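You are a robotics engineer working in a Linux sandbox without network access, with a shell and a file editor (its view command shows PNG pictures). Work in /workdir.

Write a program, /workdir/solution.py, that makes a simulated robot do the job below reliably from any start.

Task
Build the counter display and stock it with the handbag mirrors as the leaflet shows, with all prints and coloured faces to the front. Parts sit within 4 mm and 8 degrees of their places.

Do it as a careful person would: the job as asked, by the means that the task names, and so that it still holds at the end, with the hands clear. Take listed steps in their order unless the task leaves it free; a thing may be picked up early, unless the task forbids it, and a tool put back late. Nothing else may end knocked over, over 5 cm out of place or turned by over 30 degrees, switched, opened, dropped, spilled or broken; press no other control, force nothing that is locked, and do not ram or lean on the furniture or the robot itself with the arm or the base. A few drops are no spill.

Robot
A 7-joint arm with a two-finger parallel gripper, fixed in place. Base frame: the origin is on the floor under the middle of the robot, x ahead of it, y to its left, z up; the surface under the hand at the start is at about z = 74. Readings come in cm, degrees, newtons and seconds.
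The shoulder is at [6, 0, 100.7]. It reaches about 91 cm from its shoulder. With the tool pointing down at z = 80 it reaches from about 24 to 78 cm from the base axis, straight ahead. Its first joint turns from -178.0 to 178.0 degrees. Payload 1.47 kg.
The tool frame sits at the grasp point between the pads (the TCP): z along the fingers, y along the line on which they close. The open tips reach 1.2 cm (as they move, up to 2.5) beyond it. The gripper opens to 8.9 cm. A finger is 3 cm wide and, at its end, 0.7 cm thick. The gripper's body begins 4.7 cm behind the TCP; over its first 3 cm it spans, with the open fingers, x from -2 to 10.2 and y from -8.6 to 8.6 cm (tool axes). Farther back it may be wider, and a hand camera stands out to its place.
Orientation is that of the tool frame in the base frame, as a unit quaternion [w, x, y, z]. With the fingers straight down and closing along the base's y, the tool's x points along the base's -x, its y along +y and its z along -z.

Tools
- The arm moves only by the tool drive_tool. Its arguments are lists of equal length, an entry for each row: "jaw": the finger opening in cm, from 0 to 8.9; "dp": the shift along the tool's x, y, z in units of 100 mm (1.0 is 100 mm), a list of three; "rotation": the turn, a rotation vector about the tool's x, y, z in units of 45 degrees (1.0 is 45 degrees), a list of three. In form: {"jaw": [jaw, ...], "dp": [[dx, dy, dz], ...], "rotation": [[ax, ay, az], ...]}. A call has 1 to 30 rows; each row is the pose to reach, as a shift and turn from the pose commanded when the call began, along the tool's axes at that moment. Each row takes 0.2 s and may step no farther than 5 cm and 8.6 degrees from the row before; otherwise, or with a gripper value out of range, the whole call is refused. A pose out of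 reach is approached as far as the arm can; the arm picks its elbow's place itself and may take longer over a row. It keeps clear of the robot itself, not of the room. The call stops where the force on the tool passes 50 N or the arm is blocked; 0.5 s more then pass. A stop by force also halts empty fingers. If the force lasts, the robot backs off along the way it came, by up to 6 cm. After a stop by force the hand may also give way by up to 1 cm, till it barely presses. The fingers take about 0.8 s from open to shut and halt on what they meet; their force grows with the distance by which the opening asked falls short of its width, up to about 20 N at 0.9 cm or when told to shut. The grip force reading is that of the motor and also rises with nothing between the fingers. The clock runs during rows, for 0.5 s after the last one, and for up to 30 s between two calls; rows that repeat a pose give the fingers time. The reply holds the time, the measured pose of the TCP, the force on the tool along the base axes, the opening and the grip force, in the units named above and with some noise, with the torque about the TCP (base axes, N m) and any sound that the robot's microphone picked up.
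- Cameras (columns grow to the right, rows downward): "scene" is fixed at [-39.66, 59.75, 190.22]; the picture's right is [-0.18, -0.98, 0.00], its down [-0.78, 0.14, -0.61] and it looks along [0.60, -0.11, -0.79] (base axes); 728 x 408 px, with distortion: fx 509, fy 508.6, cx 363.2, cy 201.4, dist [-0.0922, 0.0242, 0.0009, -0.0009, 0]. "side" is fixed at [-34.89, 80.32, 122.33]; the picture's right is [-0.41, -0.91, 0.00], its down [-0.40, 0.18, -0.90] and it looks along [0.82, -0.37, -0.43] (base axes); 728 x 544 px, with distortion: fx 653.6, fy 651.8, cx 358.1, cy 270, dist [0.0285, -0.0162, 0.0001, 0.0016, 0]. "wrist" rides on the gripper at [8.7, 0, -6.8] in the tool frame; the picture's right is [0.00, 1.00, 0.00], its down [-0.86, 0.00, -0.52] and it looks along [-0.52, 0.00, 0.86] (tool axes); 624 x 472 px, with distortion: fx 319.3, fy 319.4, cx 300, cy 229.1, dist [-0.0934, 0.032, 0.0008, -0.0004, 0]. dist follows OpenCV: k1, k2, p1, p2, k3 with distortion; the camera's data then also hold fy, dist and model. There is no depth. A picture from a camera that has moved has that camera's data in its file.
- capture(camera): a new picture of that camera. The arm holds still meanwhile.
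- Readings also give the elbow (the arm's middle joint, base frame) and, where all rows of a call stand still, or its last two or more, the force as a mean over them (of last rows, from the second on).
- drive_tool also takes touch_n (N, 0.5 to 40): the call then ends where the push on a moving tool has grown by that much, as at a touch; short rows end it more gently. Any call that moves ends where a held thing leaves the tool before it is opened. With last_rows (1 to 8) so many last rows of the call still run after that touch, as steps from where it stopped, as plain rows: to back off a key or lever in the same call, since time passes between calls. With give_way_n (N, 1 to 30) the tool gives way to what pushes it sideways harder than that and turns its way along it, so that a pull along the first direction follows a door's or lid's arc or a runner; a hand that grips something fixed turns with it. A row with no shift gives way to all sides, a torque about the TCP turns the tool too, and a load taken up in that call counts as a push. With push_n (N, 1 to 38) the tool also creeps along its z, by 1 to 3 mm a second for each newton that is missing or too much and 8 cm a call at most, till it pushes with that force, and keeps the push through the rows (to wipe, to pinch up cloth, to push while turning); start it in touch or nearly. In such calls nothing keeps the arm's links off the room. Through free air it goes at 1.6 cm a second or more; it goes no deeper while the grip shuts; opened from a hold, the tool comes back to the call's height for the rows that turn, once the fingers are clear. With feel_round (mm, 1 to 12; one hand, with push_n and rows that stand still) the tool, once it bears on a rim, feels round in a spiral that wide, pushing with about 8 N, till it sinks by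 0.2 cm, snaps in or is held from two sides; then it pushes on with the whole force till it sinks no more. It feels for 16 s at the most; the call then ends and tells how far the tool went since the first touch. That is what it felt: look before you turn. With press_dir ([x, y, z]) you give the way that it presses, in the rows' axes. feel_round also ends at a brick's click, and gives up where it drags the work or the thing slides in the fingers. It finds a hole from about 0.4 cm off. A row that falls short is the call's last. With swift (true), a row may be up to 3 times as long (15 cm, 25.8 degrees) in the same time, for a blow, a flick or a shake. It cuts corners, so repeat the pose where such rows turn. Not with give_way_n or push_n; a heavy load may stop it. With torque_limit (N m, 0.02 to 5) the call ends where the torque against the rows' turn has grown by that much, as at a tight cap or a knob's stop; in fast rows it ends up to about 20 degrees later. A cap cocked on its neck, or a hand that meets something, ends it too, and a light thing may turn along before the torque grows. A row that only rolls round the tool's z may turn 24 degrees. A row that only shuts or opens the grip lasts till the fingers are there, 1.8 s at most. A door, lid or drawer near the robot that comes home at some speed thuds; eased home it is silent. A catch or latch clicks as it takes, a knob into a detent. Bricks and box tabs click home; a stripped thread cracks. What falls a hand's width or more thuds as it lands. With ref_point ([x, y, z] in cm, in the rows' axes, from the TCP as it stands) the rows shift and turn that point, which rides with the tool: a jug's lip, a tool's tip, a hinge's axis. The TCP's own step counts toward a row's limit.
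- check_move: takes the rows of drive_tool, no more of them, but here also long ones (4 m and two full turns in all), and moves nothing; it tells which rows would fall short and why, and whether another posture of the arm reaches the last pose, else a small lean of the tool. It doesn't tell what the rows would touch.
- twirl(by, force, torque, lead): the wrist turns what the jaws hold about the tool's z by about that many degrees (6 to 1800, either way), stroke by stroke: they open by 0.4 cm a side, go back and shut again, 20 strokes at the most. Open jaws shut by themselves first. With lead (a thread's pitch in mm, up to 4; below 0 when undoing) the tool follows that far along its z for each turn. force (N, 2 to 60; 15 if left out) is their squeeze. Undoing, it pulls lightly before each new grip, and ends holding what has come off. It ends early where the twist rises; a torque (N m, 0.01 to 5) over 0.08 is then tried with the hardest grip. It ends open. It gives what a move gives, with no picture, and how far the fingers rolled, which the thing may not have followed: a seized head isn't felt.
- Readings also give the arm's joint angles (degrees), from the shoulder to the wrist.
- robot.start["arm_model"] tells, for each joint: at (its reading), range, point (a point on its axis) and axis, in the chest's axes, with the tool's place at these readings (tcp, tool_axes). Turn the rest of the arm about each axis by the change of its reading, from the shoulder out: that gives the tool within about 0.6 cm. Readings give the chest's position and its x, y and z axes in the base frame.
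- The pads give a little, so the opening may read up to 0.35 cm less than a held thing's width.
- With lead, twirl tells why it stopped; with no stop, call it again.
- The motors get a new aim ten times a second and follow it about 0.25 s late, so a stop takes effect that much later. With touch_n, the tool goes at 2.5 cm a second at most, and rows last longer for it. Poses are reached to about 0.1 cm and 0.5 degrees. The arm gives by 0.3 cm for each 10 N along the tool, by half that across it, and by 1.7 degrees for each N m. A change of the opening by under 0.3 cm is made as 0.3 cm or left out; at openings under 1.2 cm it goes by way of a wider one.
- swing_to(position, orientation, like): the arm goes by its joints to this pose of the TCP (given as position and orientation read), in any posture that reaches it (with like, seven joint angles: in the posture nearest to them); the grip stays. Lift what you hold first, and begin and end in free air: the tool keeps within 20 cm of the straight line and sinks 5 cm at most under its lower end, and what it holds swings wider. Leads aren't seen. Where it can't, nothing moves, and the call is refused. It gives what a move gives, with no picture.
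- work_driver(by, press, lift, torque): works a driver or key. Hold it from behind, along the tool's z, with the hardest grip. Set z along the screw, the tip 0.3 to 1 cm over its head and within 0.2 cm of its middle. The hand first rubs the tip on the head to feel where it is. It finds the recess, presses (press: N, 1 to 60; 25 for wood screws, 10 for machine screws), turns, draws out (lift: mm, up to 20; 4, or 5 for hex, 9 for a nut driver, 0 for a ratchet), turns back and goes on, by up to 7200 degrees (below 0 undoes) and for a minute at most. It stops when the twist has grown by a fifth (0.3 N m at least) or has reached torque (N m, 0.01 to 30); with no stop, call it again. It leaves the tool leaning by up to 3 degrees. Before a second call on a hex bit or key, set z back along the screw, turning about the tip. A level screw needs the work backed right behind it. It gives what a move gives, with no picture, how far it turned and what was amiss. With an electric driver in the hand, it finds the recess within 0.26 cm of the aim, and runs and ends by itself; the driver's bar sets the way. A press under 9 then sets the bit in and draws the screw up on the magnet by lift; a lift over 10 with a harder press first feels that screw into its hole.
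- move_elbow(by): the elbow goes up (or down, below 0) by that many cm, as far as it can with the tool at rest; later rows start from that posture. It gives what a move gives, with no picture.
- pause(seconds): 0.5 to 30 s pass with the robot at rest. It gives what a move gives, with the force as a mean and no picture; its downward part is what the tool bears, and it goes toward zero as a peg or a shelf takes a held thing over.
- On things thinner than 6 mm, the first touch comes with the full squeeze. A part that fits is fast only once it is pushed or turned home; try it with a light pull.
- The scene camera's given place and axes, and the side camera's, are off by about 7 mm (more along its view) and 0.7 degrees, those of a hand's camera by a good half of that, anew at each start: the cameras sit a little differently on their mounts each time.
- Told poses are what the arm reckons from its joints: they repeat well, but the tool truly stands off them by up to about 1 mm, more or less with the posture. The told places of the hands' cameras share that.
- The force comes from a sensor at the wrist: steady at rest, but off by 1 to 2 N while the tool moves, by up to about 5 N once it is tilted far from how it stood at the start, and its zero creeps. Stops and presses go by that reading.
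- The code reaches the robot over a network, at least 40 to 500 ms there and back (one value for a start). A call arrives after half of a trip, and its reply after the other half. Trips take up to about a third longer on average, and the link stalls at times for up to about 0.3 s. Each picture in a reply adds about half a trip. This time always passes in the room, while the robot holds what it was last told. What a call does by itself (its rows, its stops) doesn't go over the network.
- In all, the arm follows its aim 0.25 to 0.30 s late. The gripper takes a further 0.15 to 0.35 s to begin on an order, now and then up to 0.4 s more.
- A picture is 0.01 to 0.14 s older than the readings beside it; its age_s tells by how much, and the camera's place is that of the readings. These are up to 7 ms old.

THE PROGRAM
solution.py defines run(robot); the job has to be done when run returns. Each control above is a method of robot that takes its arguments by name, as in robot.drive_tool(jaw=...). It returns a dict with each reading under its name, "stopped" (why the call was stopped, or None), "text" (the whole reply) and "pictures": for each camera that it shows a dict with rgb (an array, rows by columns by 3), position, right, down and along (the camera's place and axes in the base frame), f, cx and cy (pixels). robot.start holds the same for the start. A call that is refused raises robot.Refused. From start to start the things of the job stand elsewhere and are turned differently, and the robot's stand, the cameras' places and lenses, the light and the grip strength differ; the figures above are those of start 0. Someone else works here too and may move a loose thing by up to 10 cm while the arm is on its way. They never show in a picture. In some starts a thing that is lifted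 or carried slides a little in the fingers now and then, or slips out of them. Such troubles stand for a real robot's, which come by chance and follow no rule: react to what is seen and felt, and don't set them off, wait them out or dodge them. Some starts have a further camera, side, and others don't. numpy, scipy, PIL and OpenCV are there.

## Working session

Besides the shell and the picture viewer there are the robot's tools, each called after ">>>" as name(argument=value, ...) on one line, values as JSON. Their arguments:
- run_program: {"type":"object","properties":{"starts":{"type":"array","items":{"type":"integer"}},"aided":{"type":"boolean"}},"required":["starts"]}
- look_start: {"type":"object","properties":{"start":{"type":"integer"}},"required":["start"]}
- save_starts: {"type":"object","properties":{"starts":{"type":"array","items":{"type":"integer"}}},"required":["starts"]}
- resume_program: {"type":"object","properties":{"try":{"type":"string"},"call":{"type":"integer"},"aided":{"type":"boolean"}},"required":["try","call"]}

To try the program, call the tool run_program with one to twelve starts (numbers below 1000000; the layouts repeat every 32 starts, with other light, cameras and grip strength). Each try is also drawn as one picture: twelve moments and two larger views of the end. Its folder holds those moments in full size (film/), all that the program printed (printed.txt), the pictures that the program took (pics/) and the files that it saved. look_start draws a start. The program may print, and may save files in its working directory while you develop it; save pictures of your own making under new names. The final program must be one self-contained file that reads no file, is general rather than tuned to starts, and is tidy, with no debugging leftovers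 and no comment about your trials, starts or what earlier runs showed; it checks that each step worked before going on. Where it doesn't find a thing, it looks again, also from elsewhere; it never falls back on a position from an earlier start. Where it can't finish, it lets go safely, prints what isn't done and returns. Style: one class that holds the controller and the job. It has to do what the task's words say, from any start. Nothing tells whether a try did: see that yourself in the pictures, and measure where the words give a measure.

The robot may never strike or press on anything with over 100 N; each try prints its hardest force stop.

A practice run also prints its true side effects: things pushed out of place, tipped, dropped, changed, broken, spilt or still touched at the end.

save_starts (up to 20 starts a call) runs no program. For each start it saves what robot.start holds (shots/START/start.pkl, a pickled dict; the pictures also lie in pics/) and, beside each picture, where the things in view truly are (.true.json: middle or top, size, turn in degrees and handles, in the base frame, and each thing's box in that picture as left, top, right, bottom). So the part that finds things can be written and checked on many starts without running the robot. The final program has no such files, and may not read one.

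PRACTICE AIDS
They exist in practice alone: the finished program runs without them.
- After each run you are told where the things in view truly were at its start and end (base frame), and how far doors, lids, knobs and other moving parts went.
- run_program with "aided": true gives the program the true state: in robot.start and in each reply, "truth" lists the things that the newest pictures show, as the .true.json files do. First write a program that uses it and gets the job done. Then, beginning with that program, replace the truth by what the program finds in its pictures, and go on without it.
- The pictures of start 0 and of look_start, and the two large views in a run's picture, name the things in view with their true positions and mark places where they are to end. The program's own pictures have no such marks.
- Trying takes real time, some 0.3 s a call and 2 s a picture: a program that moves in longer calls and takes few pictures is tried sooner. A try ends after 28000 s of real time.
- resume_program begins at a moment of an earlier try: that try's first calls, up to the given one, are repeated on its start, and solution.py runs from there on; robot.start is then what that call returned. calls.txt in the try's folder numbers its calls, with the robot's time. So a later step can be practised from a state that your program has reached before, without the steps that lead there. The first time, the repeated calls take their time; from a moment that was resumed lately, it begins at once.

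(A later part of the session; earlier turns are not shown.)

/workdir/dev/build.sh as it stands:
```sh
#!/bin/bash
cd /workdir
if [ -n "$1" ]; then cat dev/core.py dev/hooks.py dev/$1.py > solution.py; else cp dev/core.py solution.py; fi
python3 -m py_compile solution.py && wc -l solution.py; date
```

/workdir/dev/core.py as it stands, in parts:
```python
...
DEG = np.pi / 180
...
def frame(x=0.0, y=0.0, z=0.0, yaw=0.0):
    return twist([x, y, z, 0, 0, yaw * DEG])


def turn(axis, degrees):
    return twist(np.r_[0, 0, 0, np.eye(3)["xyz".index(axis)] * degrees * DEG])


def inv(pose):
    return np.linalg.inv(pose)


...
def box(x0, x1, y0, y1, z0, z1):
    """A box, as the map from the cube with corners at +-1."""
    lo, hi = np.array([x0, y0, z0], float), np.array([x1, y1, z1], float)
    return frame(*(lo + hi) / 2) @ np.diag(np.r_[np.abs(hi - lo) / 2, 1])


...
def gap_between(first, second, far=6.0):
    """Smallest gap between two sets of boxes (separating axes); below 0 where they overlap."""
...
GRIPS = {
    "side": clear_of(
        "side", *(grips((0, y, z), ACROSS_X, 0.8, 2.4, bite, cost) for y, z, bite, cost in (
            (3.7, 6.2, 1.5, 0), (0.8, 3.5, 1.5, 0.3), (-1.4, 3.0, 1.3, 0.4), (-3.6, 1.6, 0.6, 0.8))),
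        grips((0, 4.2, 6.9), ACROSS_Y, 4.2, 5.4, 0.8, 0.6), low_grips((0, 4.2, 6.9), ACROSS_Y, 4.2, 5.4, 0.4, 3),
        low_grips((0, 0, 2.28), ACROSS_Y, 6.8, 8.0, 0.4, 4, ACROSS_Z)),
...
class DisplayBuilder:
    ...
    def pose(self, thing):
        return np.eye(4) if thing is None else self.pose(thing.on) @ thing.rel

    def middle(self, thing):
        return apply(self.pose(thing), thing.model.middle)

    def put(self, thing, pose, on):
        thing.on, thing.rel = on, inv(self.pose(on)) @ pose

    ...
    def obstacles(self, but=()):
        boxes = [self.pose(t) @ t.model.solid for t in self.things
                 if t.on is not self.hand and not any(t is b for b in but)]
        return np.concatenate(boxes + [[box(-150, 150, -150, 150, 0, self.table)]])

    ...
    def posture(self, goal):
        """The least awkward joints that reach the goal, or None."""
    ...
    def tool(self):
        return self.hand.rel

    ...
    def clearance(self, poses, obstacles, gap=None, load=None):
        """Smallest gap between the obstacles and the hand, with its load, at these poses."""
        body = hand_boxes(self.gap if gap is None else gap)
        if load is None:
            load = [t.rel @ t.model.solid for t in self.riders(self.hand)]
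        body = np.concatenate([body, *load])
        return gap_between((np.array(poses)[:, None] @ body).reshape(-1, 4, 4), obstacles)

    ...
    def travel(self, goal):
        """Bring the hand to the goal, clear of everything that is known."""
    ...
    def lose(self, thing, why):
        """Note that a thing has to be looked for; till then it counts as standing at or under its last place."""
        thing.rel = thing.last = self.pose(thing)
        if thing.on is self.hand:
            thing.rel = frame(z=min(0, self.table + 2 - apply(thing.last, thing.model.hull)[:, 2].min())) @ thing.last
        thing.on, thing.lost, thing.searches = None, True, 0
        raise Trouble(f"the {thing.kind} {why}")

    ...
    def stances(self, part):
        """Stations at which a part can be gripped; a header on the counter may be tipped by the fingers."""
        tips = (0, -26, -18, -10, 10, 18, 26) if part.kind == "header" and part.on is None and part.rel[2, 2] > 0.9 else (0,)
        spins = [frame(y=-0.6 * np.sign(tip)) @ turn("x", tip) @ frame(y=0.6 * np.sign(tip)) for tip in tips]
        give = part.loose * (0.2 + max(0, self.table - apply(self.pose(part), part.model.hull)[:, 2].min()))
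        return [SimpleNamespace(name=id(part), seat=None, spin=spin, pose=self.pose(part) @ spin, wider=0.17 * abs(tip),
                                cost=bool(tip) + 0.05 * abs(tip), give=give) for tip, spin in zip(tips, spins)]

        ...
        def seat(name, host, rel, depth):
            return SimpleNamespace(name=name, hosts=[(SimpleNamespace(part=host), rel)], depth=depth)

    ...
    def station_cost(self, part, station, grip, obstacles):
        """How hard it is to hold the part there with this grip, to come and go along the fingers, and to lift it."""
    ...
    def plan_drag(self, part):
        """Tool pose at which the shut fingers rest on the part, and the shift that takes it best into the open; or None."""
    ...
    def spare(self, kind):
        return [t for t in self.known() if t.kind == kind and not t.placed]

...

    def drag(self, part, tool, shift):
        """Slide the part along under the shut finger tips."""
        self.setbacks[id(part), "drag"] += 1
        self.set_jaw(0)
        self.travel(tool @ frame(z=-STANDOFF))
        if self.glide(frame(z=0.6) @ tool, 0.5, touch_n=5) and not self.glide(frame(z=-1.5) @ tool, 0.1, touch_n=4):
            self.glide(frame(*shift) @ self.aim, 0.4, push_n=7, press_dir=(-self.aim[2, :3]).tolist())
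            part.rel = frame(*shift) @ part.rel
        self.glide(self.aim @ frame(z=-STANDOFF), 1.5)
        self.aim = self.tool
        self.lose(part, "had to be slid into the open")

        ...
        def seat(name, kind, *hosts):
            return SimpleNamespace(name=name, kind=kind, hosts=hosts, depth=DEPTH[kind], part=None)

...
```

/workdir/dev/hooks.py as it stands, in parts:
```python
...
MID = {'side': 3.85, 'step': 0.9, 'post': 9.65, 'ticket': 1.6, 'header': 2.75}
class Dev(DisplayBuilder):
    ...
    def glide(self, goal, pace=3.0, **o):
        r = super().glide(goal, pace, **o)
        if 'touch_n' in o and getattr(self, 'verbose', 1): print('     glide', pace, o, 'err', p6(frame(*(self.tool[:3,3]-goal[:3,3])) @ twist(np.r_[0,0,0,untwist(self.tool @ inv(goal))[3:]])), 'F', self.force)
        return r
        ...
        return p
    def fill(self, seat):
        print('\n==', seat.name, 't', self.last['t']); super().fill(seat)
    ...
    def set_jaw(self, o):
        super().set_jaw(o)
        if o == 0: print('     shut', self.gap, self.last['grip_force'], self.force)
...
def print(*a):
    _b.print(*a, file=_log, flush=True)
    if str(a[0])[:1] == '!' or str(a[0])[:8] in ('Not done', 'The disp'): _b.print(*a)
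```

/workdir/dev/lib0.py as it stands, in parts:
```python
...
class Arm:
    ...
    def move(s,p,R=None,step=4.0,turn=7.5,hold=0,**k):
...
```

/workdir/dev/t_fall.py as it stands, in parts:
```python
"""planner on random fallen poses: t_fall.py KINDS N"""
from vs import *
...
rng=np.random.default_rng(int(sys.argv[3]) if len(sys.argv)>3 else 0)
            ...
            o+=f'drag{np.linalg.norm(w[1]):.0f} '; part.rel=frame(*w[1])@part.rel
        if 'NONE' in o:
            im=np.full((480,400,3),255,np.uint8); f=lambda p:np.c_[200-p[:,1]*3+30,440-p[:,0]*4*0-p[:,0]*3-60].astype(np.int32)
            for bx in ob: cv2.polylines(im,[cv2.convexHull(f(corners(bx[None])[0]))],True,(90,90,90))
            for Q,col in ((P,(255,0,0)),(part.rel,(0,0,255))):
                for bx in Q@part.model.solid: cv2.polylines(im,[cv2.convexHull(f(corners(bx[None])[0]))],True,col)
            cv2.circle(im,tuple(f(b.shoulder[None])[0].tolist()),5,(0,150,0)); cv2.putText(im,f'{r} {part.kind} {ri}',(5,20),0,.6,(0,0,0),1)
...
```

View /workdir/tmp/a.png

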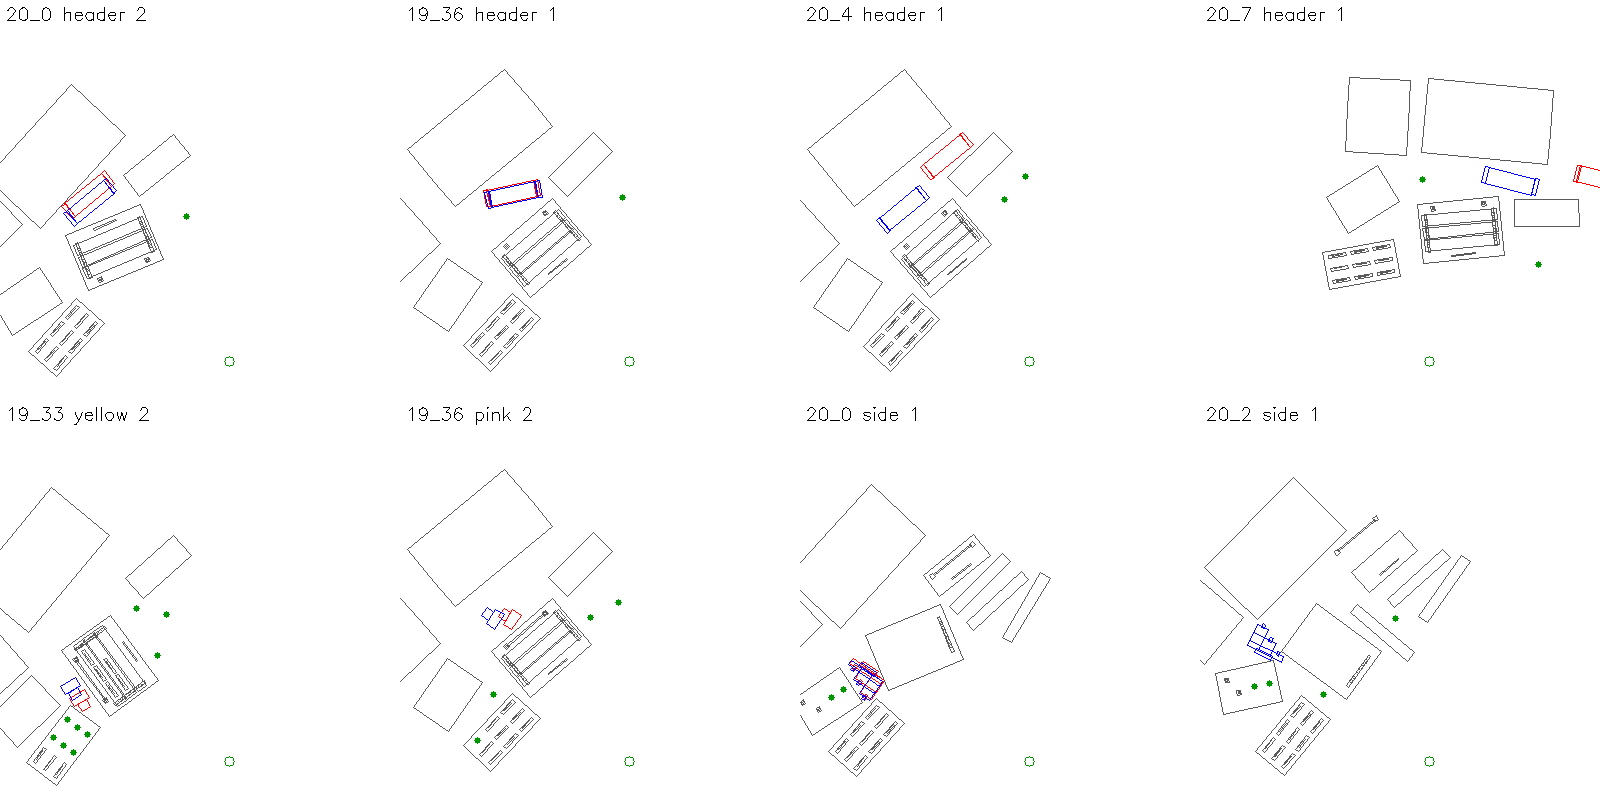

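```bash
cd /workdir/dev; python3 - <<'E'
s=open('t_fall.py').read()
s=s.replace("        if 'NONE' in o:\n            im=","""        if 'NONE' in o:
            for Q in (P,part.rel):
                keep=part.rel; part.rel=Q; st=b.stances(part)[0]; O=b.obstacles([part])
                o+=' '+str(dict(Counter(g.width for g in GRIPS[part.kind] if (Q@g.tool)[2,2]<.1 and b.station_cost(part,st,g,O)<99))); part.rel=keep
            im=""")
open('t_fall.py','w').write(s)
E
export OMP_NUM_THREADS=1; (timeout 550 python3 t_fall.py mirror 24 > ../tmp/f1.txt 2>&1 &  timeout 550 python3 t_fall.py side,post,ticket,header 12 > ../tmp/f2.txt 2>&1; wait); grep -h NONE ../tmp/f1.txt ../tmp/f2.txt
cat > exp10.py <<'E'
class Thrower(Dev):
    """every mirror is let go once at a random place on its way; every other recovery starts with a drag"""
    doom = None
    def set_down(self, move):
        part = move.part
        if not hasattr(part, 'dropped') and self.rng.random() < ODDS.get(part.kind, ODDS['mirror']):
            part.dropped = True
            src, dst = self.middle(part), move.end.pose[:3, 3]
            fence = cv2.convexHull(self.area.astype(np.float32))
            for _ in range(200):
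                c = src + (dst - src) * self.rng.uniform(0, 1) + self.rng.normal(0, 8, 3); c[2] = self.table + self.rng.uniform(9, 14) + MID.get(part.kind, 0) * .7
                goal = frame(*c) @ turn('z', self.rng.uniform(-40, 40)) @ frame(*-src) @ self.aim @ turn('y', self.rng.choice([-15, 15]))
                if cv2.pointPolygonTest(fence, c[:2].tolist(), True) > -1 and self.clearance([goal], self.obstacles()) > 3 and self.posture(goal) is not None and \
                        gap_between(frame(*c[:2], self.table) @ box(-1, 1, -1, 1, 0, 9)[None], self.obstacles()[:-1]) > (0.5 if _ < 100 else -9): break
            self.travel(goal)
            print('  DROP', part.kind, 'put')
            self.put(part, self.pose(part), None); self.set_jaw(min(8.9, self.gap + 1.5)); part.pull = self.rng.random() < PULL
            part.on, part.rel = self.hand, inv(self.tool) @ part.rel
            self.lose(part, 'was dropped')
        part.dropped = True
        super().set_down(move)
    def advance(self, seat):
        for part in self.spare(seat.kind):
            if getattr(part, 'pull', 0) and not self.held:
                part.pull = 0
                way = self.plan_drag(part)
                if way: self.drag(part, *way)
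        return super().advance(seat)
ODDS = {'side': .3, 'step': .15, 'post': .3, 'ticket': .5, 'header': .5, 'mirror': .6}; PULL = .4
def run(robot):
    b = Thrower(robot); b.rng = np.random.default_rng(int(abs(b.joints[0]) * 1e4 + np.asarray(robot.start['pictures']['wrist']['rgb']).sum() % 1000)); b.run()
E
python3 - <<'E'
s=open('hooks.py').read()
s=s.replace("    def fill(self, seat):","""    def drag(self, part, tool, shift):
        print(f"  nudge {part.kind} {np.round(shift, 1).tolist()} from {np.round(self.middle(part), 1).tolist()} tilt {np.arccos(min(1, -tool[2, 2])) / DEG:.0f}"); super().drag(part, tool, shift)
    def fill(self, seat):""")
s=s.replace("if 'touch_n' in o and getattr","if ('touch_n' in o or 'push_n' in o) and getattr")
open('hooks.py','w').write(s)
E
./build.sh exp10
```

```text
  19_33 14 yellow 2 r56 gap0.4 drag2 drag2 drag2 drag2 NONE {} {} 5s
  19_36 9 pink 2 r68 gap1.1 drag5 drag2 drag2 drag2 NONE {} {} 4s
mirror {'plan': 21, 'drag': 1, 'NONE': 2}
  20_0 1 side 1 r65 gap0.0 drag2 drag2 drag2 drag2 NONE {6.8: 4} {} 3s
  20_2 1 side 1 r70 gap0.1 drag2 drag2 drag2 drag2 NONE {4.2: 3} {4.2: 3} 3s
side {'NONE': 2, 'plan': 10}
  20_0 8 header 2 r78 gap0.3 drag2 drag2 drag2 drag2 NONE {} {5.5: 18} 8s
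  20_4 8 header 1 r80 gap1.8 drag5 drag12 drag5 drag2 NONE {5.5: 3} {5.5: 21} 10s
  20_7 8 header 1 r88 gap5.4 drag5 drag2 drag12 drag12 NONE {} {5.5: 19} 4s
  19_36 8 header 1 r74 gap2.0 drag2 drag2 drag2 drag2 NONE {5.5: 8} {5.5: 8} 8s
header {'NONE': 4, 'plan': 8}
1834 solution.py
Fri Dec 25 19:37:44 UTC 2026
```

>>> run_program(starts=[1,3,6,9], aided=true)

```text
start 1: the program ran to its end; ended at 1356 s after 652 calls; force stops 0; side effects: none; picture: runs/022_start1/film.png
truly, at the start (base frame, cm): display base middle [37.9, 40.0, 75.0], turned 36.0 degrees; stepped side middle [24.2, 67.0, 80.4], turned -46.0 degrees; sign post middle [19.6, 70.2, 84.3], turned 134.0 degrees; stepped side middle [27.7, 63.4, 80.4], turned -46.0 degrees; sign post middle [20.9, 75.8, 84.3], turned 134.0 degrees; slotted step middle [50.2, 9.9, 74.9], turned -46.0 degrees; slotted step middle [54.5, 14.9, 74.9], turned -44.0 degrees; slotted step middle [61.7, 19.5, 74.9], turned -50.0 degrees; header sign middle [64.6, 41.9, 76.7], turned 141.0 degrees; price ticket middle [69.0, 22.2, 76.5], turned -48.0 degrees; handbag mirror middle [3.0, 56.6, 77.6], turned -37.0 degrees; handbag mirror middle [5.5, 60.0, 77.6], turned -37.0 degrees; handbag mirror middle [8.1, 63.3, 77.6], turned -37.0 degrees; handbag mirror middle [11.5, 55.4, 77.6], turned -37.0 degrees; handbag mirror middle [14.0, 58.8, 77.6], turned -37.0 degrees; handbag mirror middle [9.0, 52.1, 77.6], turned -37.0 degrees
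truly, at the end (base frame, cm): display base middle [37.9, 40.0, 75.0], turned 36.0 degrees; stepped side middle [28.9, 33.3, 80.1], turned 36.0 degrees; sign post middle [26.3, 41.4, 84.4], turned 97.0 degrees; stepped side middle [30.1, 56.6, 75.8], turned -28.0 degrees; sign post middle [40.1, 51.5, 84.4], turned 97.0 degrees; slotted step middle [50.2, 9.9, 74.9], turned -46.0 degrees; slotted step middle [54.5, 14.9, 74.9], turned -44.0 degrees; slotted step middle [61.8, 19.6, 74.9], turned -50.0 degrees; header sign middle [33.2, 46.4, 93.9], turned 36.0 degrees; price ticket middle [42.8, 33.4, 76.8], turned 36.0 degrees; handbag mirror middle [3.0, 56.6, 77.6], turned -37.0 degrees; handbag mirror middle [5.5, 60.0, 77.6], turned -37.0 degrees; handbag mirror middle [8.1, 63.3, 77.6], turned -37.0 degrees; handbag mirror middle [11.5, 55.4, 77.6], turned -37.0 degrees; handbag mirror middle [14.0, 58.8, 77.6], turned -37.0 degrees; handbag mirror middle [9.0, 52.1, 77.6], turned -37.0 degrees
Not done: right side, bottom step, middle step, top step, pink mirror of the top row, yellow mirror of the top row, blue mirror of the top row, blue mirror of the middle row, pink mirror of the middle row, yellow mirror of the middle row, yellow mirror of the bottom row, blue mirror of the bottom row, pink mirror of the bottom row.

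start 3: the program ran to its end; ended at 3879 s after 1800 calls; force stops 0; side effects: cd sign is still touched; cd stock is still touched; picture: runs/022_start3/film.png
truly, at the start (base frame, cm): display base middle [41.2, -14.9, 75.0], turned -91.0 degrees; stepped side middle [56.9, 16.3, 80.4], turned -72.0 degrees; sign post middle [54.3, 21.2, 84.3], turned 108.0 degrees; stepped side middle [58.5, 11.5, 80.4], turned -72.0 degrees; sign post middle [57.9, 25.7, 84.3], turned 108.0 degrees; slotted step middle [28.6, -43.2, 74.9], turned 92.0 degrees; slotted step middle [34.8, -44.5, 74.9], turned -92.0 degrees; slotted step middle [40.9, -50.6, 74.9], turned 88.0 degrees; header sign middle [57.5, -11.5, 76.7], turned -96.0 degrees; price ticket middle [50.7, -46.3, 76.5], turned -94.0 degrees; handbag mirror middle [29.9, 22.7, 77.6], turned -93.0 degrees; handbag mirror middle [34.1, 22.4, 77.6], turned -93.0 degrees; handbag mirror middle [38.3, 22.2, 77.6], turned -93.0 degrees; handbag mirror middle [33.7, 14.9, 77.6], turned -93.0 degrees; handbag mirror middle [37.9, 14.7, 77.6], turned -93.0 degrees; handbag mirror middle [29.5, 15.2, 77.6], turned -93.0 degrees
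truly, at the end (base frame, cm): display base middle [36.4, 1.2, 75.6], turned -17.0 degrees; stepped side middle [46.9, -2.3, 80.8], turned -17.0 degrees; sign post middle [51.2, 6.6, 74.7], turned -133.0 degrees; stepped side middle [25.5, 4.4, 80.5], turned -17.0 degrees; sign post middle [23.9, 11.1, 83.1], turned -165.0 degrees; slotted step middle [37.3, 4.9, 85.6], turned -17.0 degrees; slotted step middle [36.1, 1.0, 82.5], turned -18.0 degrees; slotted step middle [34.9, -3.0, 79.3], turned -17.0 degrees; header sign middle [11.4, 11.5, 82.8], turned 172.0 degrees; price ticket middle [33.8, -6.8, 77.0], turned -17.0 degrees; handbag mirror middle [37.1, 4.8, 88.4], turned -17.0 degrees; handbag mirror middle [43.4, 2.8, 88.5], turned -17.0 degrees; handbag mirror middle [41.1, -5.0, 82.2], turned -18.0 degrees; handbag mirror middle [29.5, 3.0, 85.1], turned -18.0 degrees; handbag mirror middle [30.7, 6.8, 88.3], turned -17.0 degrees; handbag mirror middle [42.3, -1.1, 85.4], turned -18.0 degrees
Not done: header sign.

start 6: the program ran to its end; ended at 2270 s after 1242 calls; force stops 0; side effects: none; picture: runs/022_start6/film.png
truly, at the start (base frame, cm): display base middle [51.8, -9.3, 75.0], turned -171.0 degrees; stepped side middle [59.5, 18.1, 80.4], turned -59.0 degrees; sign post middle [55.8, 22.2, 84.3], turned 121.0 degrees; stepped side middle [62.0, 13.8, 80.4], turned -59.0 degrees; sign post middle [58.2, 27.5, 84.3], turned 121.0 degrees; slotted step middle [31.9, -51.2, 74.9], turned 100.0 degrees; slotted step middle [40.9, -39.7, 74.9], turned -91.0 degrees; slotted step middle [47.4, -41.0, 74.9], turned -91.0 degrees; header sign middle [67.0, -49.6, 76.7], turned 107.0 degrees; price ticket middle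 [53.5, -39.1, 76.5], turned -92.0 degrees; handbag mirror middle [31.5, 27.8, 77.6], turned -88.0 degrees; handbag mirror middle [35.7, 27.9, 77.6], turned -88.0 degrees; handbag mirror middle [39.9, 28.1, 77.6], turned -88.0 degrees; handbag mirror middle [36.0, 20.4, 77.6], turned -88.0 degrees; handbag mirror middle [40.2, 20.6, 77.6], turned -88.0 degrees; handbag mirror middle [31.8, 20.3, 77.6], turned -88.0 degrees
truly, at the end (base frame, cm): display base middle [51.8, -9.3, 75.0], turned -171.0 degrees; stepped side middle [40.8, -11.0, 80.1], turned -171.0 degrees; sign post middle [44.7, -18.5, 84.4], turned 95.0 degrees; stepped side middle [63.0, -7.7, 80.1], turned -171.0 degrees; sign post middle [61.5, -15.9, 84.4], turned 9.0 degrees; slotted step middle [51.9, -9.2, 82.0], turned -171.0 degrees; slotted step middle [51.3, -5.2, 79.0], turned -171.0 degrees; slotted step middle [52.6, -13.4, 85.0], turned -172.0 degrees; header sign middle [53.1, -17.1, 93.9], turned -171.0 degrees; price ticket middle [50.5, -1.2, 76.8], turned -171.0 degrees; handbag mirror middle [52.6, -13.4, 87.7], turned -171.0 degrees; handbag mirror middle [46.0, -14.4, 87.7], turned -172.0 degrees; handbag mirror middle [59.2, -12.4, 87.7], turned -172.0 degrees; handbag mirror middle [58.6, -8.2, 84.7], turned -171.0 degrees; handbag mirror middle [44.7, -6.2, 81.7], turned -172.0 degrees; handbag mirror middle [45.3, -10.3, 84.7], turned -171.0 degrees
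The display is built and stocked.

start 9: the program ran to its end; ended at 2925 s after 1579 calls; force stops 0; side effects: none; picture: runs/022_start9/film.png
truly, at the start (base frame, cm): display base middle [42.0, -11.5, 75.0], turned -94.0 degrees; stepped side middle [53.1, 17.8, 80.4], turned -83.0 degrees; sign post middle [51.5, 23.2, 84.3], turned 97.0 degrees; stepped side middle [53.7, 12.9, 80.4], turned -83.0 degrees; sign post middle [55.9, 26.9, 84.3], turned 97.0 degrees; slotted step middle [25.5, -43.6, 74.9], turned -88.0 degrees; slotted step middle [33.7, -46.8, 74.9], turned -80.0 degrees; slotted step middle [45.4, -47.8, 74.9], turned -99.0 degrees; header sign middle [60.6, -10.0, 76.7], turned 82.0 degrees; price ticket middle [55.3, -46.4, 76.5], turned -79.0 degrees; handbag mirror middle [30.7, 24.8, 77.6], turned -85.0 degrees; handbag mirror middle [34.8, 25.1, 77.6], turned -85.0 degrees; handbag mirror middle [39.0, 25.5, 77.6], turned -85.0 degrees; handbag mirror middle [35.5, 17.6, 77.6], turned -85.0 degrees; handbag mirror middle [39.7, 18.0, 77.6], turned -85.0 degrees; handbag mirror middle [31.3, 17.3, 77.6], turned -85.0 degrees
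truly, at the end (base frame, cm): display base middle [42.0, -11.5, 75.0], turned -94.0 degrees; stepped side middle [41.2, -22.7, 80.1], turned -94.0 degrees; sign post middle [49.3, -20.6, 84.4], turned -94.0 degrees; stepped side middle [42.8, -0.3, 80.1], turned -94.0 degrees; sign post middle [50.6, -3.7, 84.4], turned -4.0 degrees; slotted step middle [42.1, -11.5, 82.0], turned -94.0 degrees; slotted step middle [37.9, -11.2, 79.0], turned 86.0 degrees; slotted step middle [46.2, -11.8, 85.0], turned 86.0 degrees; header sign middle [50.0, -12.2, 93.9], turned -94.0 degrees; price ticket middle [33.7, -10.9, 76.8], turned -94.0 degrees; handbag mirror middle [46.2, -11.9, 87.7], turned -94.0 degrees; handbag mirror middle [45.7, -18.6, 87.7], turned -94.0 degrees; handbag mirror middle [46.7, -5.2, 87.7], turned -94.0 degrees; handbag mirror middle [37.8, -11.2, 81.7], turned -95.0 degrees; handbag mirror middle [42.1, -11.5, 84.7], turned -94.0 degrees; handbag mirror middle [41.5, -18.2, 84.7], turned -94.0 degrees
The display is built and stocked.
```

```bash
cd /workdir; python3 dev/st.py 22 | cut -c1-700
```

```text
## 022_start1
   lefsid >seat c0 w0.8g0 DROP:put F(v20 0.82 0.3 90:89) >seat c1 w4.2g1 <side is not in its place.> F(v29 0.82 0.2 13:13) >seat c2 w4.2g1
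   rigsid nudge side [-3.1, -11.6, 0.0] from [32.0, 66.0, 77.2] tilt 0 <side had to be slid into open.> F(v43 0.76 0.3 90:89) nudge side [2.2, 1.2, 0.0] from [29.3, 54.8, 75.9] tilt 0 <side had to be slid into open.> F(v51 0.77 0.3 90:89) nudge side [-1.8, -1.8, 0.0] from [30.2, 56.5, 75.9] tilt 0 <side had to be slid into open.> F(v59 0.75 0.3 90:90) nudge side [2.2, 1.2, 0.0] from [28.9, 54.8, 75.9] tilt 0 <side had to be slid into open.> F(v67 0.77 0.2 90:89) <there is no way to bring a side.>
   rigsid <there is no way to bring a side.>
   pritic >seat c1 w0.4g0 DROP:put F(v90 0.85 0.1 90:90) nudge ticket [-2.2, 1.2, 0.0] from [53.7, 22.8, 74.2] tilt 0 <ticket had to be slid into open.> F(v98 0.88 0.1 90:90) nudge ticket [-3.5, 3.5, 0.0] from [51.9, 24.0, 74.2] tilt 0 <ticket had to be slid into open.> F(v106 0.85 0.1 90:90) >spot 0 c26 w8.0g4 <ticket slipped out of fingers.> F(v116 0.92 0.2 90:90) nudge ticket [2.2, -1.3, 0.0] from [48.4, 26.8, 74.3] tilt 0 <ticket had to be slid into open.> F(v124 0.87 0.2 90:90) >spot 0 c25 w8.0g4 >seat c1 w0.4g0
   heasig >seat c0 w0.5g0 DROP:put F(v145 0.90 0.2 0:0) >seat c0 w0.5g0
   rigsid <there is no way to bring a side.>
   rigsid <there is no way to bring a side.>
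   rigsid <there is no way to bring a side.>
   rigsid <there is no way to bring a side.>
## 022_start3
   rigpos >seat c0 w1.4g0 DROP:put F(v56 0.59 2.9 90:90) F(v64 0.59 2.9 90:90) F(v74 0.61 2.9 90:90) >seat c8 w1.4g2 [12 tries] <post does not go in.> >slot 3 c14 w1.4g2 <post is not in its place.> F(v106 0.69 0.1 90:90) >seat c7 w1.4g2
   pintop >seat c1 w3.4g0 DROP:put F(v135 0.86 0.1 90:90) >seat c1 w3.4g0 DROP:put F(v146 0.71 0.2 90:90) >spot 0 c32 w5.7g3 >spot 0 c21 w5.7g4 >seat c1 w3.4g0
   blutop >seat c1 w3.4g0 DROP:put F(v181 0.82 0.1 90:90) >spot 0 c26 w5.7g3 >seat c15 w3.4g6
   pinmid >seat c1 w3.4g0 DROP:put F(v210 0.75 10.4 0:58) nudge pink [12.0, 0.0, 0.0] from [34.1, 2.5, 76.1] tilt 20 <pink had to be slid into open.> F(v218 0.74 7.5 0:60) >slot 7 c12 w3.4g2 >seat c1 w3.4g0
   yelmid >seat c1 w3.4g0 DROP:put F(v241 0.87 0.2 90:90) nudge yellow [2.5, 4.3, 0.0] from [42.9, 2.8, 74.6] tilt 20 <yellow had to be slid into open.> F(v249 0.83 0.2 90:90) >spot 0 c26 w3.4g2 >slot 8 c16 w3.4g4 [3 tries] >seat c1 w3.4g0
   blubot >seat c1 w3.4g0 DROP:put F(v285 0.72 12.5 0:90) >spot 0 c21 w5.7g4 >seat c1 w3.4g0
   pinbot nudge pink [5.0, 0.0, 0.0] from [54.7, -1.6, 74.6] tilt 20 <pink had to be slid into open.> F(v305 0.69 0.1 90:90) >spot 0 c27 w5.7g3 >slot 8 c15 w3.4g4 <mirror rack is not where it was.> <pink slipped out of fingers.> F(v327 0.84 10.3 90:0) F(v335 0.70 0.2 90:88) >spot 1 c27 w5.7g4 >seat c15 w3.4g6 <a pose is out of reach.> >seat c26 w3.4g6 <a pose is out of reach.> >spot 0 c34 w3.4g6 >spot 0 c21 w5.7g4 >seat c1 w3.4g0 <base is not where it was.> <The base is not to be found.>
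   ins <header is not in its place.>
   heasig F(v426 0.37 30.2 90:68) F(v436 0.86 31.9 2:74) <there is no way to bring a header.>
   heasig <there is no way to bring a header.>
   heasig <there is no way to bring a header.>
   heasig <there is no way to bring a header.>
## 022_start6
   midste >seat c1 w3.6g0 <step is not where it was.> F(v39 0.95 0.1 0:0) >seat c1 w3.6g0 DROP:put F(v50 0.92 0.1 0:0) >seat c2 w3.6g1
   rigpos >seat c0 w1.4g0 DROP:put F(v79 0.80 0.1 78:78) nudge post [2.1, -7.7, 0.0] from [65.2, 10.3, 76.8] tilt 0 <post had to be slid into open.> F(v87 0.81 0.1 84:84) >seat c4 w1.4g0
   pritic >seat c2 w0.4g0 DROP:put F(v104 0.89 0.0 0:0) >seat c2 w0.4g0 [3 tries]
   heasig >seat c1 w0.5g0 <header slipped out of fingers.> F(v120 0.81 0.1 0:0) >seat c1 w0.5g0 DROP:put F(v129 0.82 0.1 0:0) nudge header [-0.6, 2.4, 0.0] from [44.5, -39.1, 76.8] tilt 0 <header had to be slid into open.> F(v137 0.81 0.1 0:0) >seat c0 w0.5g0
   blumid >seat c1 w3.4g0 <blue slipped out of fingers.> F(v171 0.73 0.7 0:3) >seat c1 w3.4g0
   pinmid >seat c1 w3.4g0 DROP:put F(v189 0.67 0.1 90:90) >seat c1 w3.4g0
   yelmid >seat c1 w3.4g0 DROP:put F(v206 0.74 0.1 65:64) nudge yellow [3.5, 3.5, 0.0] from [48.7, 2.3, 75.8] tilt 0 <yellow had to be slid into open.> F(v214 0.64 0.2 90:88) >seat c15 w3.4g6 <yellow was missed by fingers.> F(v224 0.61 0.2 90:90) F(v232 0.63 0.2 90:88) >seat c18 w3.4g6
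   yelbot >seat c1 w3.4g0 DROP:put F(v249 0.64 7.3 90:90) nudge yellow [2.2, -1.3, 0.0] from [49.1, 7.4, 74.6] tilt 0 <yellow had to be slid into open.> F(v257 0.62 7.8 0:90) >seat c12 w3.4g6
   blubot >seat c1 w3.4g0 DROP:put F(v274 0.70 6.5 0:90) >spot 2 c25 w5.7g3 >seat c13 w3.4g6 [4 tries]
   pinbot nudge pink [-1.3, -4.8, 0.0] from [49.7, 14.8, 74.6] tilt 0 <pink had to be slid into open.> F(v296 0.67 0.1 90:90) >seat c14 w3.4g6
## 022_start9
   pritic >seat c2 w0.4g0 DROP:put F(v62 0.94 0.1 0:0) nudge ticket [0.0, 5.0, 0.0] from [44.9, -47.5, 75.7] tilt 0 <ticket had to be slid into open.> F(v70 0.92 0.1 90:90) >spot 0 c23 w3.2g4 >seat c11 w8.0g4
   pintop >seat c1 w3.4g0 DROP:put F(v99 0.74 0.2 90:90) >spot 0 c33 w5.7g3 <there is no clear way.> >spot 1 c31 w5.7g3 >spot 0 c21 w5.7g4 >seat c1 w3.4g0
   blutop >seat c1 w3.4g0 DROP:put F(v134 0.71 0.1 35:37) >slot 6 c14 w3.4g4 [11 tries] >seat c1 w3.4g0
   blumid >seat c1 w3.4g0 DROP:put F(v166 0.81 0.3 101:102) >seat c1 w3.4g0 DROP:put F(v177 0.38 8.7 0:9) F(v185 0.75 15.5 0:90) >spot 0 c28 w5.7g3 <there is no clear way.> >spot 1 c27 w5.7g3 >slot 7 c17 w3.4g4 [11 tries] >seat c2 w3.4g0
   yelmid >seat c1 w3.4g0 DROP:put F(v230 0.69 0.2 90:90) nudge yellow [-1.8, -1.8, 0.0] from [44.3, -31.9, 74.6] tilt 0 <yellow had to be slid into open.> F(v238 0.72 0.2 90:90) >spot 0 c32 w5.7g3 >spot 0 c21 w5.7g4 >seat c1 w3.4g0
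   yelbot >seat c1 w3.4g0 DROP:put F(v267 0.76 11.5 0:56) >seat c7 w3.4g4 <a pose is out of reach.> >slot 6 c13 w3.4g4 [10 tries] >seat c1 w3.4g0
   blubot nudge blue [12.0, 0.0, 0.0] from [43.0, 4.8, 75.6] tilt 0 <blue had to be slid into open.> F(v296 0.85 0.2 90:90) nudge blue [12.0, 0.0, 0.0] from [45.2, 4.1, 74.6] tilt 35 <blue had to be slid into open.> F(v304 0.77 0.2 90:90) >spot 0 c27 w3.4g4 >slot 5 c16 w3.4g4 <row 1 steps farther than a row can> >slot 6 c12 w3.4g4 [10 tries] >seat c1 w3.4g0
   pinbot >seat c1 w3.4g0 <pink is not in its place.> F(v340 0.68 11.5 0:16) >seat c1 w3.4g0 DROP:put F(v351 0.69 19.4 0:0) nudge pink [1.3, -4.8, 0.0] from [42.9, 18.9, 77.1] tilt 0 <pink had to be slid into open.> F(v359 0.67 19.5 0:0) >seat c1 w3.4g0
```

```bash
cd /workdir; awk '/== pink mirror of the bottom/,/== inspect/' runs/022_start3/log.txt | grep -v "^   fit \(pink\|mirror\)" | cut -c1-210 | awk '/slipped out/,0' | grep -v "search\|TRUTH" | head -64
```

```text
Pink mirror of the bottom row: the pink slipped out of the fingers.
  found? mirror rack v[327, 328, 329, 330] share 0.84 n 1464 [26.85, 20.99, 74.04, -0.09, -0.14, 47.93] TRUE handbag mirror off [ 9.06 -4.19 -2.54] tilt 90 vs 0
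  found? pink v[335, 336, 337, 338] share 0.70 n 465 [35.59, 13.65, 74.5, -87.53, 6.13, -3.66] TRUE handbag mirror off [-0.02  0.17 -0.12] tilt 90 vs 88
 plan pink -> spot 1 cost 27.08 pinch [0.0, 0.0, 1.5] w 5.7 gcost 3.7 look [-0.    0.34  0.94] z [-0.    0.94 -0.34] worldz [-0.06 -0.3  -0.95] -> [-0.34  0.   -0.94] open 6.3 1.7s
     glide 0.5 {'touch_n': 6} err [0.1, 0.18, 0.15, 0.22, -0.07, -0.12] F [0.3 3.7 2.9]
   reply t 3085.1 stopped in row 6: the force on the tool changed by as much as was aske []
     glide 0.1 {'touch_n': 2.5} err [0.06, 0.04, 0.44, -0.22, -0.03, -0.19] F [-0.1  0.8  0.2]
     shut 5.81 28.0 [-0.62  0.13  0.45]
     glide 0.5 {'touch_n': 8} err [0.05, -0.02, -0.02, 0.11, 0.16, -0.04] F [-0.7 -0.2  0.2]
     glide 0.5 {'touch_n': 8} err [0.05, 0.0, 0.01, 0.11, 0.16, -0.04] F [-0.7  0.1  0.2]
   reply t 3105.6 stopped in row 6: the force on the tool changed by as much as was aske []
     glide 0.1 {'touch_n': 5} err [0.12, 0.05, 1.04, 0.24, 0.16, 0.05] F [-0.5  0.3  1.5]
     seated [-0.06, -0.24, 0.12, -0.06, -0.13, 0.26]
 plan pink -> pink mirror of the bottom row cost 15.30 pinch [0.0, 0.25, 5.0] w 3.4 gcost 6 look [-0.  0.  1.] z [-0.  1. -0.] worldz [ 0.  0. -1.] -> [ 1.   -0.01  0.  ] open 4.4 0.6s
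     glide 0.5 {'touch_n': 6} err [-0.01, -0.03, -0.01, 0.21, -0.15, 0.14] F [-0.5  0.   0.6]
   reply t 3124.6 stopped in row 7: the force on the tool changed by as much as was aske []
     glide 0.1 {'touch_n': 2.5} err [0.03, -0.03, 0.31, 0.2, 0.03, -0.04] F [-0.9 -0.1  1.2]
     shut 3.54 27.8 [-0.49 -0.3   0.84]
Pink mirror of the bottom row: a pose is out of reach.
 plan pink -> pink mirror of the bottom row cost 25.88 pinch [0.0, 0.25, 5.0] w 3.4 gcost 6 look [-0.  0.  1.] z [-0.  1. -0.] worldz [ 0.01 -0.01 -1.  ] -> [ 1.   -0.01  0.  ] open 4.4 1.0s
Pink mirror of the bottom row: a pose is out of reach.
 plan pink -> spot 0 cost 33.61 pinch [0.0, 0.25, 5.0] w 3.4 gcost 6 look [-0.  0.  1.] z [-0.  1. -0.] worldz [ 0.01 -0.01 -1.  ] -> [-0.  0. -1.] open 4.4 2.6s
     glide 0.5 {'touch_n': 8} err [0.07, 0.02, -0.04, 0.09, 0.09, -0.17] F [-0.6 -0.3  0.3]
     glide 0.5 {'touch_n': 8} err [0.02, -0.02, 0.0, 0.09, 0.09, -0.17] F [-0.1 -0.3  0.2]
   reply t 3155.3 stopped in row 5: the force on the tool changed by as much as was aske []
     glide 0.1 {'touch_n': 5} err [0.02, -0.01, 0.85, 0.09, 0.09, -0.17] F [-0.5 -0.1  0.8]
     seated [0.02, -0.06, 0.02, -0.06, 0.19, 0.07]
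 plan pink -> spot 0 cost 20.99 pinch [0.0, 0.0, 2.0] w 5.7 gcost 4.0 look [-0.   -0.82 -0.57] z [ 0.    0.57 -0.82] worldz [-0.82  0.02 -0.57] -> [ 0.    0.57 -0.82] open 7.0 0.9s
     glide 0.5 {'touch_n': 6} err [-0.01, -0.01, 0.07, 0.07, -0.04, 0.09] F [0.  0.2 1.5]
   reply t 3180.6 stopped in row 10: the force on the tool changed by as much as was ask []
     glide 0.1 {'touch_n': 2.5} err [-0.01, -0.04, 0.2, -0.04, -0.07, -0.13] F [-0.3 -0.4  1.8]
     shut 5.64 27.7 [-0.15  0.14  1.55]
     glide 0.5 {'touch_n': 8} err [-0.02, 0.02, 0.03, 0.23, 0.03, -0.04] F [-0.1 -0.5  1. ]
     glide 0.5 {'touch_n': 8} err [0.03, -0.03, 0.09, -0.13, 0.1, -0.22] F [ 0.3 -0.6  0.8]
     glide 0.5 {'touch_n': 8} err [0.03, -0.06, 0.02, -0.13, 0.1, -0.22] F [ 0.1 -0.3  1.1]
   reply t 3205.8 stopped in row 9: the force on the tool changed by as much as was aske []
     glide 0.1 {'touch_n': 5} err [0.03, -0.03, 0.81, -0.05, 0.03, -0.25] F [ 0.1 -0.8  2.2]
     seated [0.03, -0.03, 0.01, -0.05, 0.03, -0.25]
 plan pink -> pink mirror of the bottom row cost 0.51 pinch [0.0, 0.25, 4.7] w 3.4 gcost 0 look [-0. -1. -0.] z [ 0.  0. -1.] worldz [-0. -0. -1.] -> [ 0. -0. -1.] open 4.8 0.0s
     glide 0.5 {'touch_n': 6} err [0.02, -0.02, 0.04, -0.25, -0.01, -0.1] F [-0.1 -0.4  0.6]
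     shut 3.47 28.2 [ 0.03 -0.49  0.72]
   fit base+17 v[360] share 0.12 n 1458 d [-0.19, 0.14, -0.02, -0.0, -0.02, -0.15] sd [0.03, 0.03, 0.03, 0.12, 0.13, 0.17] 0.2s
Pink mirror of the bottom row: the base is not where it was.
The base is not to be found.
     glide 0.5 {'touch_n': 8} err [0.02, 0.01, 0.04, 0.03, 0.18, -0.16] F [ 0.1 -0.8  0.3]
     glide 0.5 {'touch_n': 8} err [0.03, 0.0, 0.01, -0.09, -0.25, 0.1] F [ 0.1 -0.6  0.2]
     glide 0.5 {'touch_n': 8} err [-0.03, -0.05, 0.02, -0.09, -0.25, 0.1] F [-0.1 -0.9  0.2]
   reply t 3347.1 stopped in row 8: the force on the tool changed by as much as was aske []
     glide 0.1 {'touch_n': 5} err [-0.01, -0.03, 0.84, -0.09, -0.09, 0.1] F [-0.2 -0.4  1.2]
     seated [-0.03, -0.03, 0.04, -0.09, -0.09, 0.1]

== pink mirror of the bottom row t 3351.1
  found? base v[387, 388, 389, 390] share 0.58 n 7668 [36.24, 1.58, 74.68, -0.46, -2.97, -16.64] TRUE display base off [ 0.31 -0.02 -2.07] tilt 3 vs 3
  found? base v[396, 397, 398, 399] share 0.58 n 7613 [36.27, 1.57, 74.68, -0.52, -3.14, -16.72] TRUE display base off [ 0.28 -0.12 -2.08] tilt 3 vs 3
  found? mirror rack v[404, 405, 406, 407] share 0.95 n 1465 [25.97, 23.04, 74.04, 0.0, -0.04, 41.32] TRUE sign post off [  0.93 -11.34   7.56] tilt 23 vs 0
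 plan pink -> pink mirror of the bottom row cost 0.52 pinch [0.0, 0.25, 4.7] w 3.4 gcost 0 look [-0. -1. -0.] z [ 0.  0. -1.] worldz [-0.  0. -1.] -> [ 0.05 -0.02 -1.  ] open 4.8 0.0s
     glide 0.5 {'touch_n': 6} err [0.03, -0.04, 0.02, 0.12, -0.04, -0.03] F [ 0.4 -1.2  1.1]
     shut 3.47 28.1 [ 0.05 -1.32  1.11]
   fit base+17 v[411] share 0.59 n 1441 d [0.0, -0.01, -0.0, 0.05, 0.02, -0.16] sd [0.02, 0.02, 0.02, 0.1, 0.09, 0.08] 0.2s
   fit step+2 v[411] share 0.74 n 442 d [0.01, -0.01, -0.0, 0.07, 0.09, -0.05] sd [0.01, 0.01, 0.02, 0.22, 0.12, 0.07] 0.0s
     glide 0.5 {'touch_n': 8} err [0.04, 0.01, -0.01, -0.19, 0.01, 0.21] F [ 0.4 -1.3  0.8]
   fit base+17 v[412] share 0.57 n 926 d [-0.03, 0.05, -0.01, 0.07, -0.01, 0.02] sd [0.01, 0.01, 0.01, 0.11, 0.08, 0.08] 0.2s
   fit step+2 v[412] share 0.65 n 328 d [0.0, -0.02, 0.01, 0.19, 0.04, -0.02] sd [0.01, 0.01, 0.02, 0.22, 0.17, 0.1] 0.0s
     glide 0.5 {'touch_n': 8} err [-0.03, 0.01, 0.02, 0.08, -0.16, -0.18] F [ 0.4 -1.1  0.7]
```

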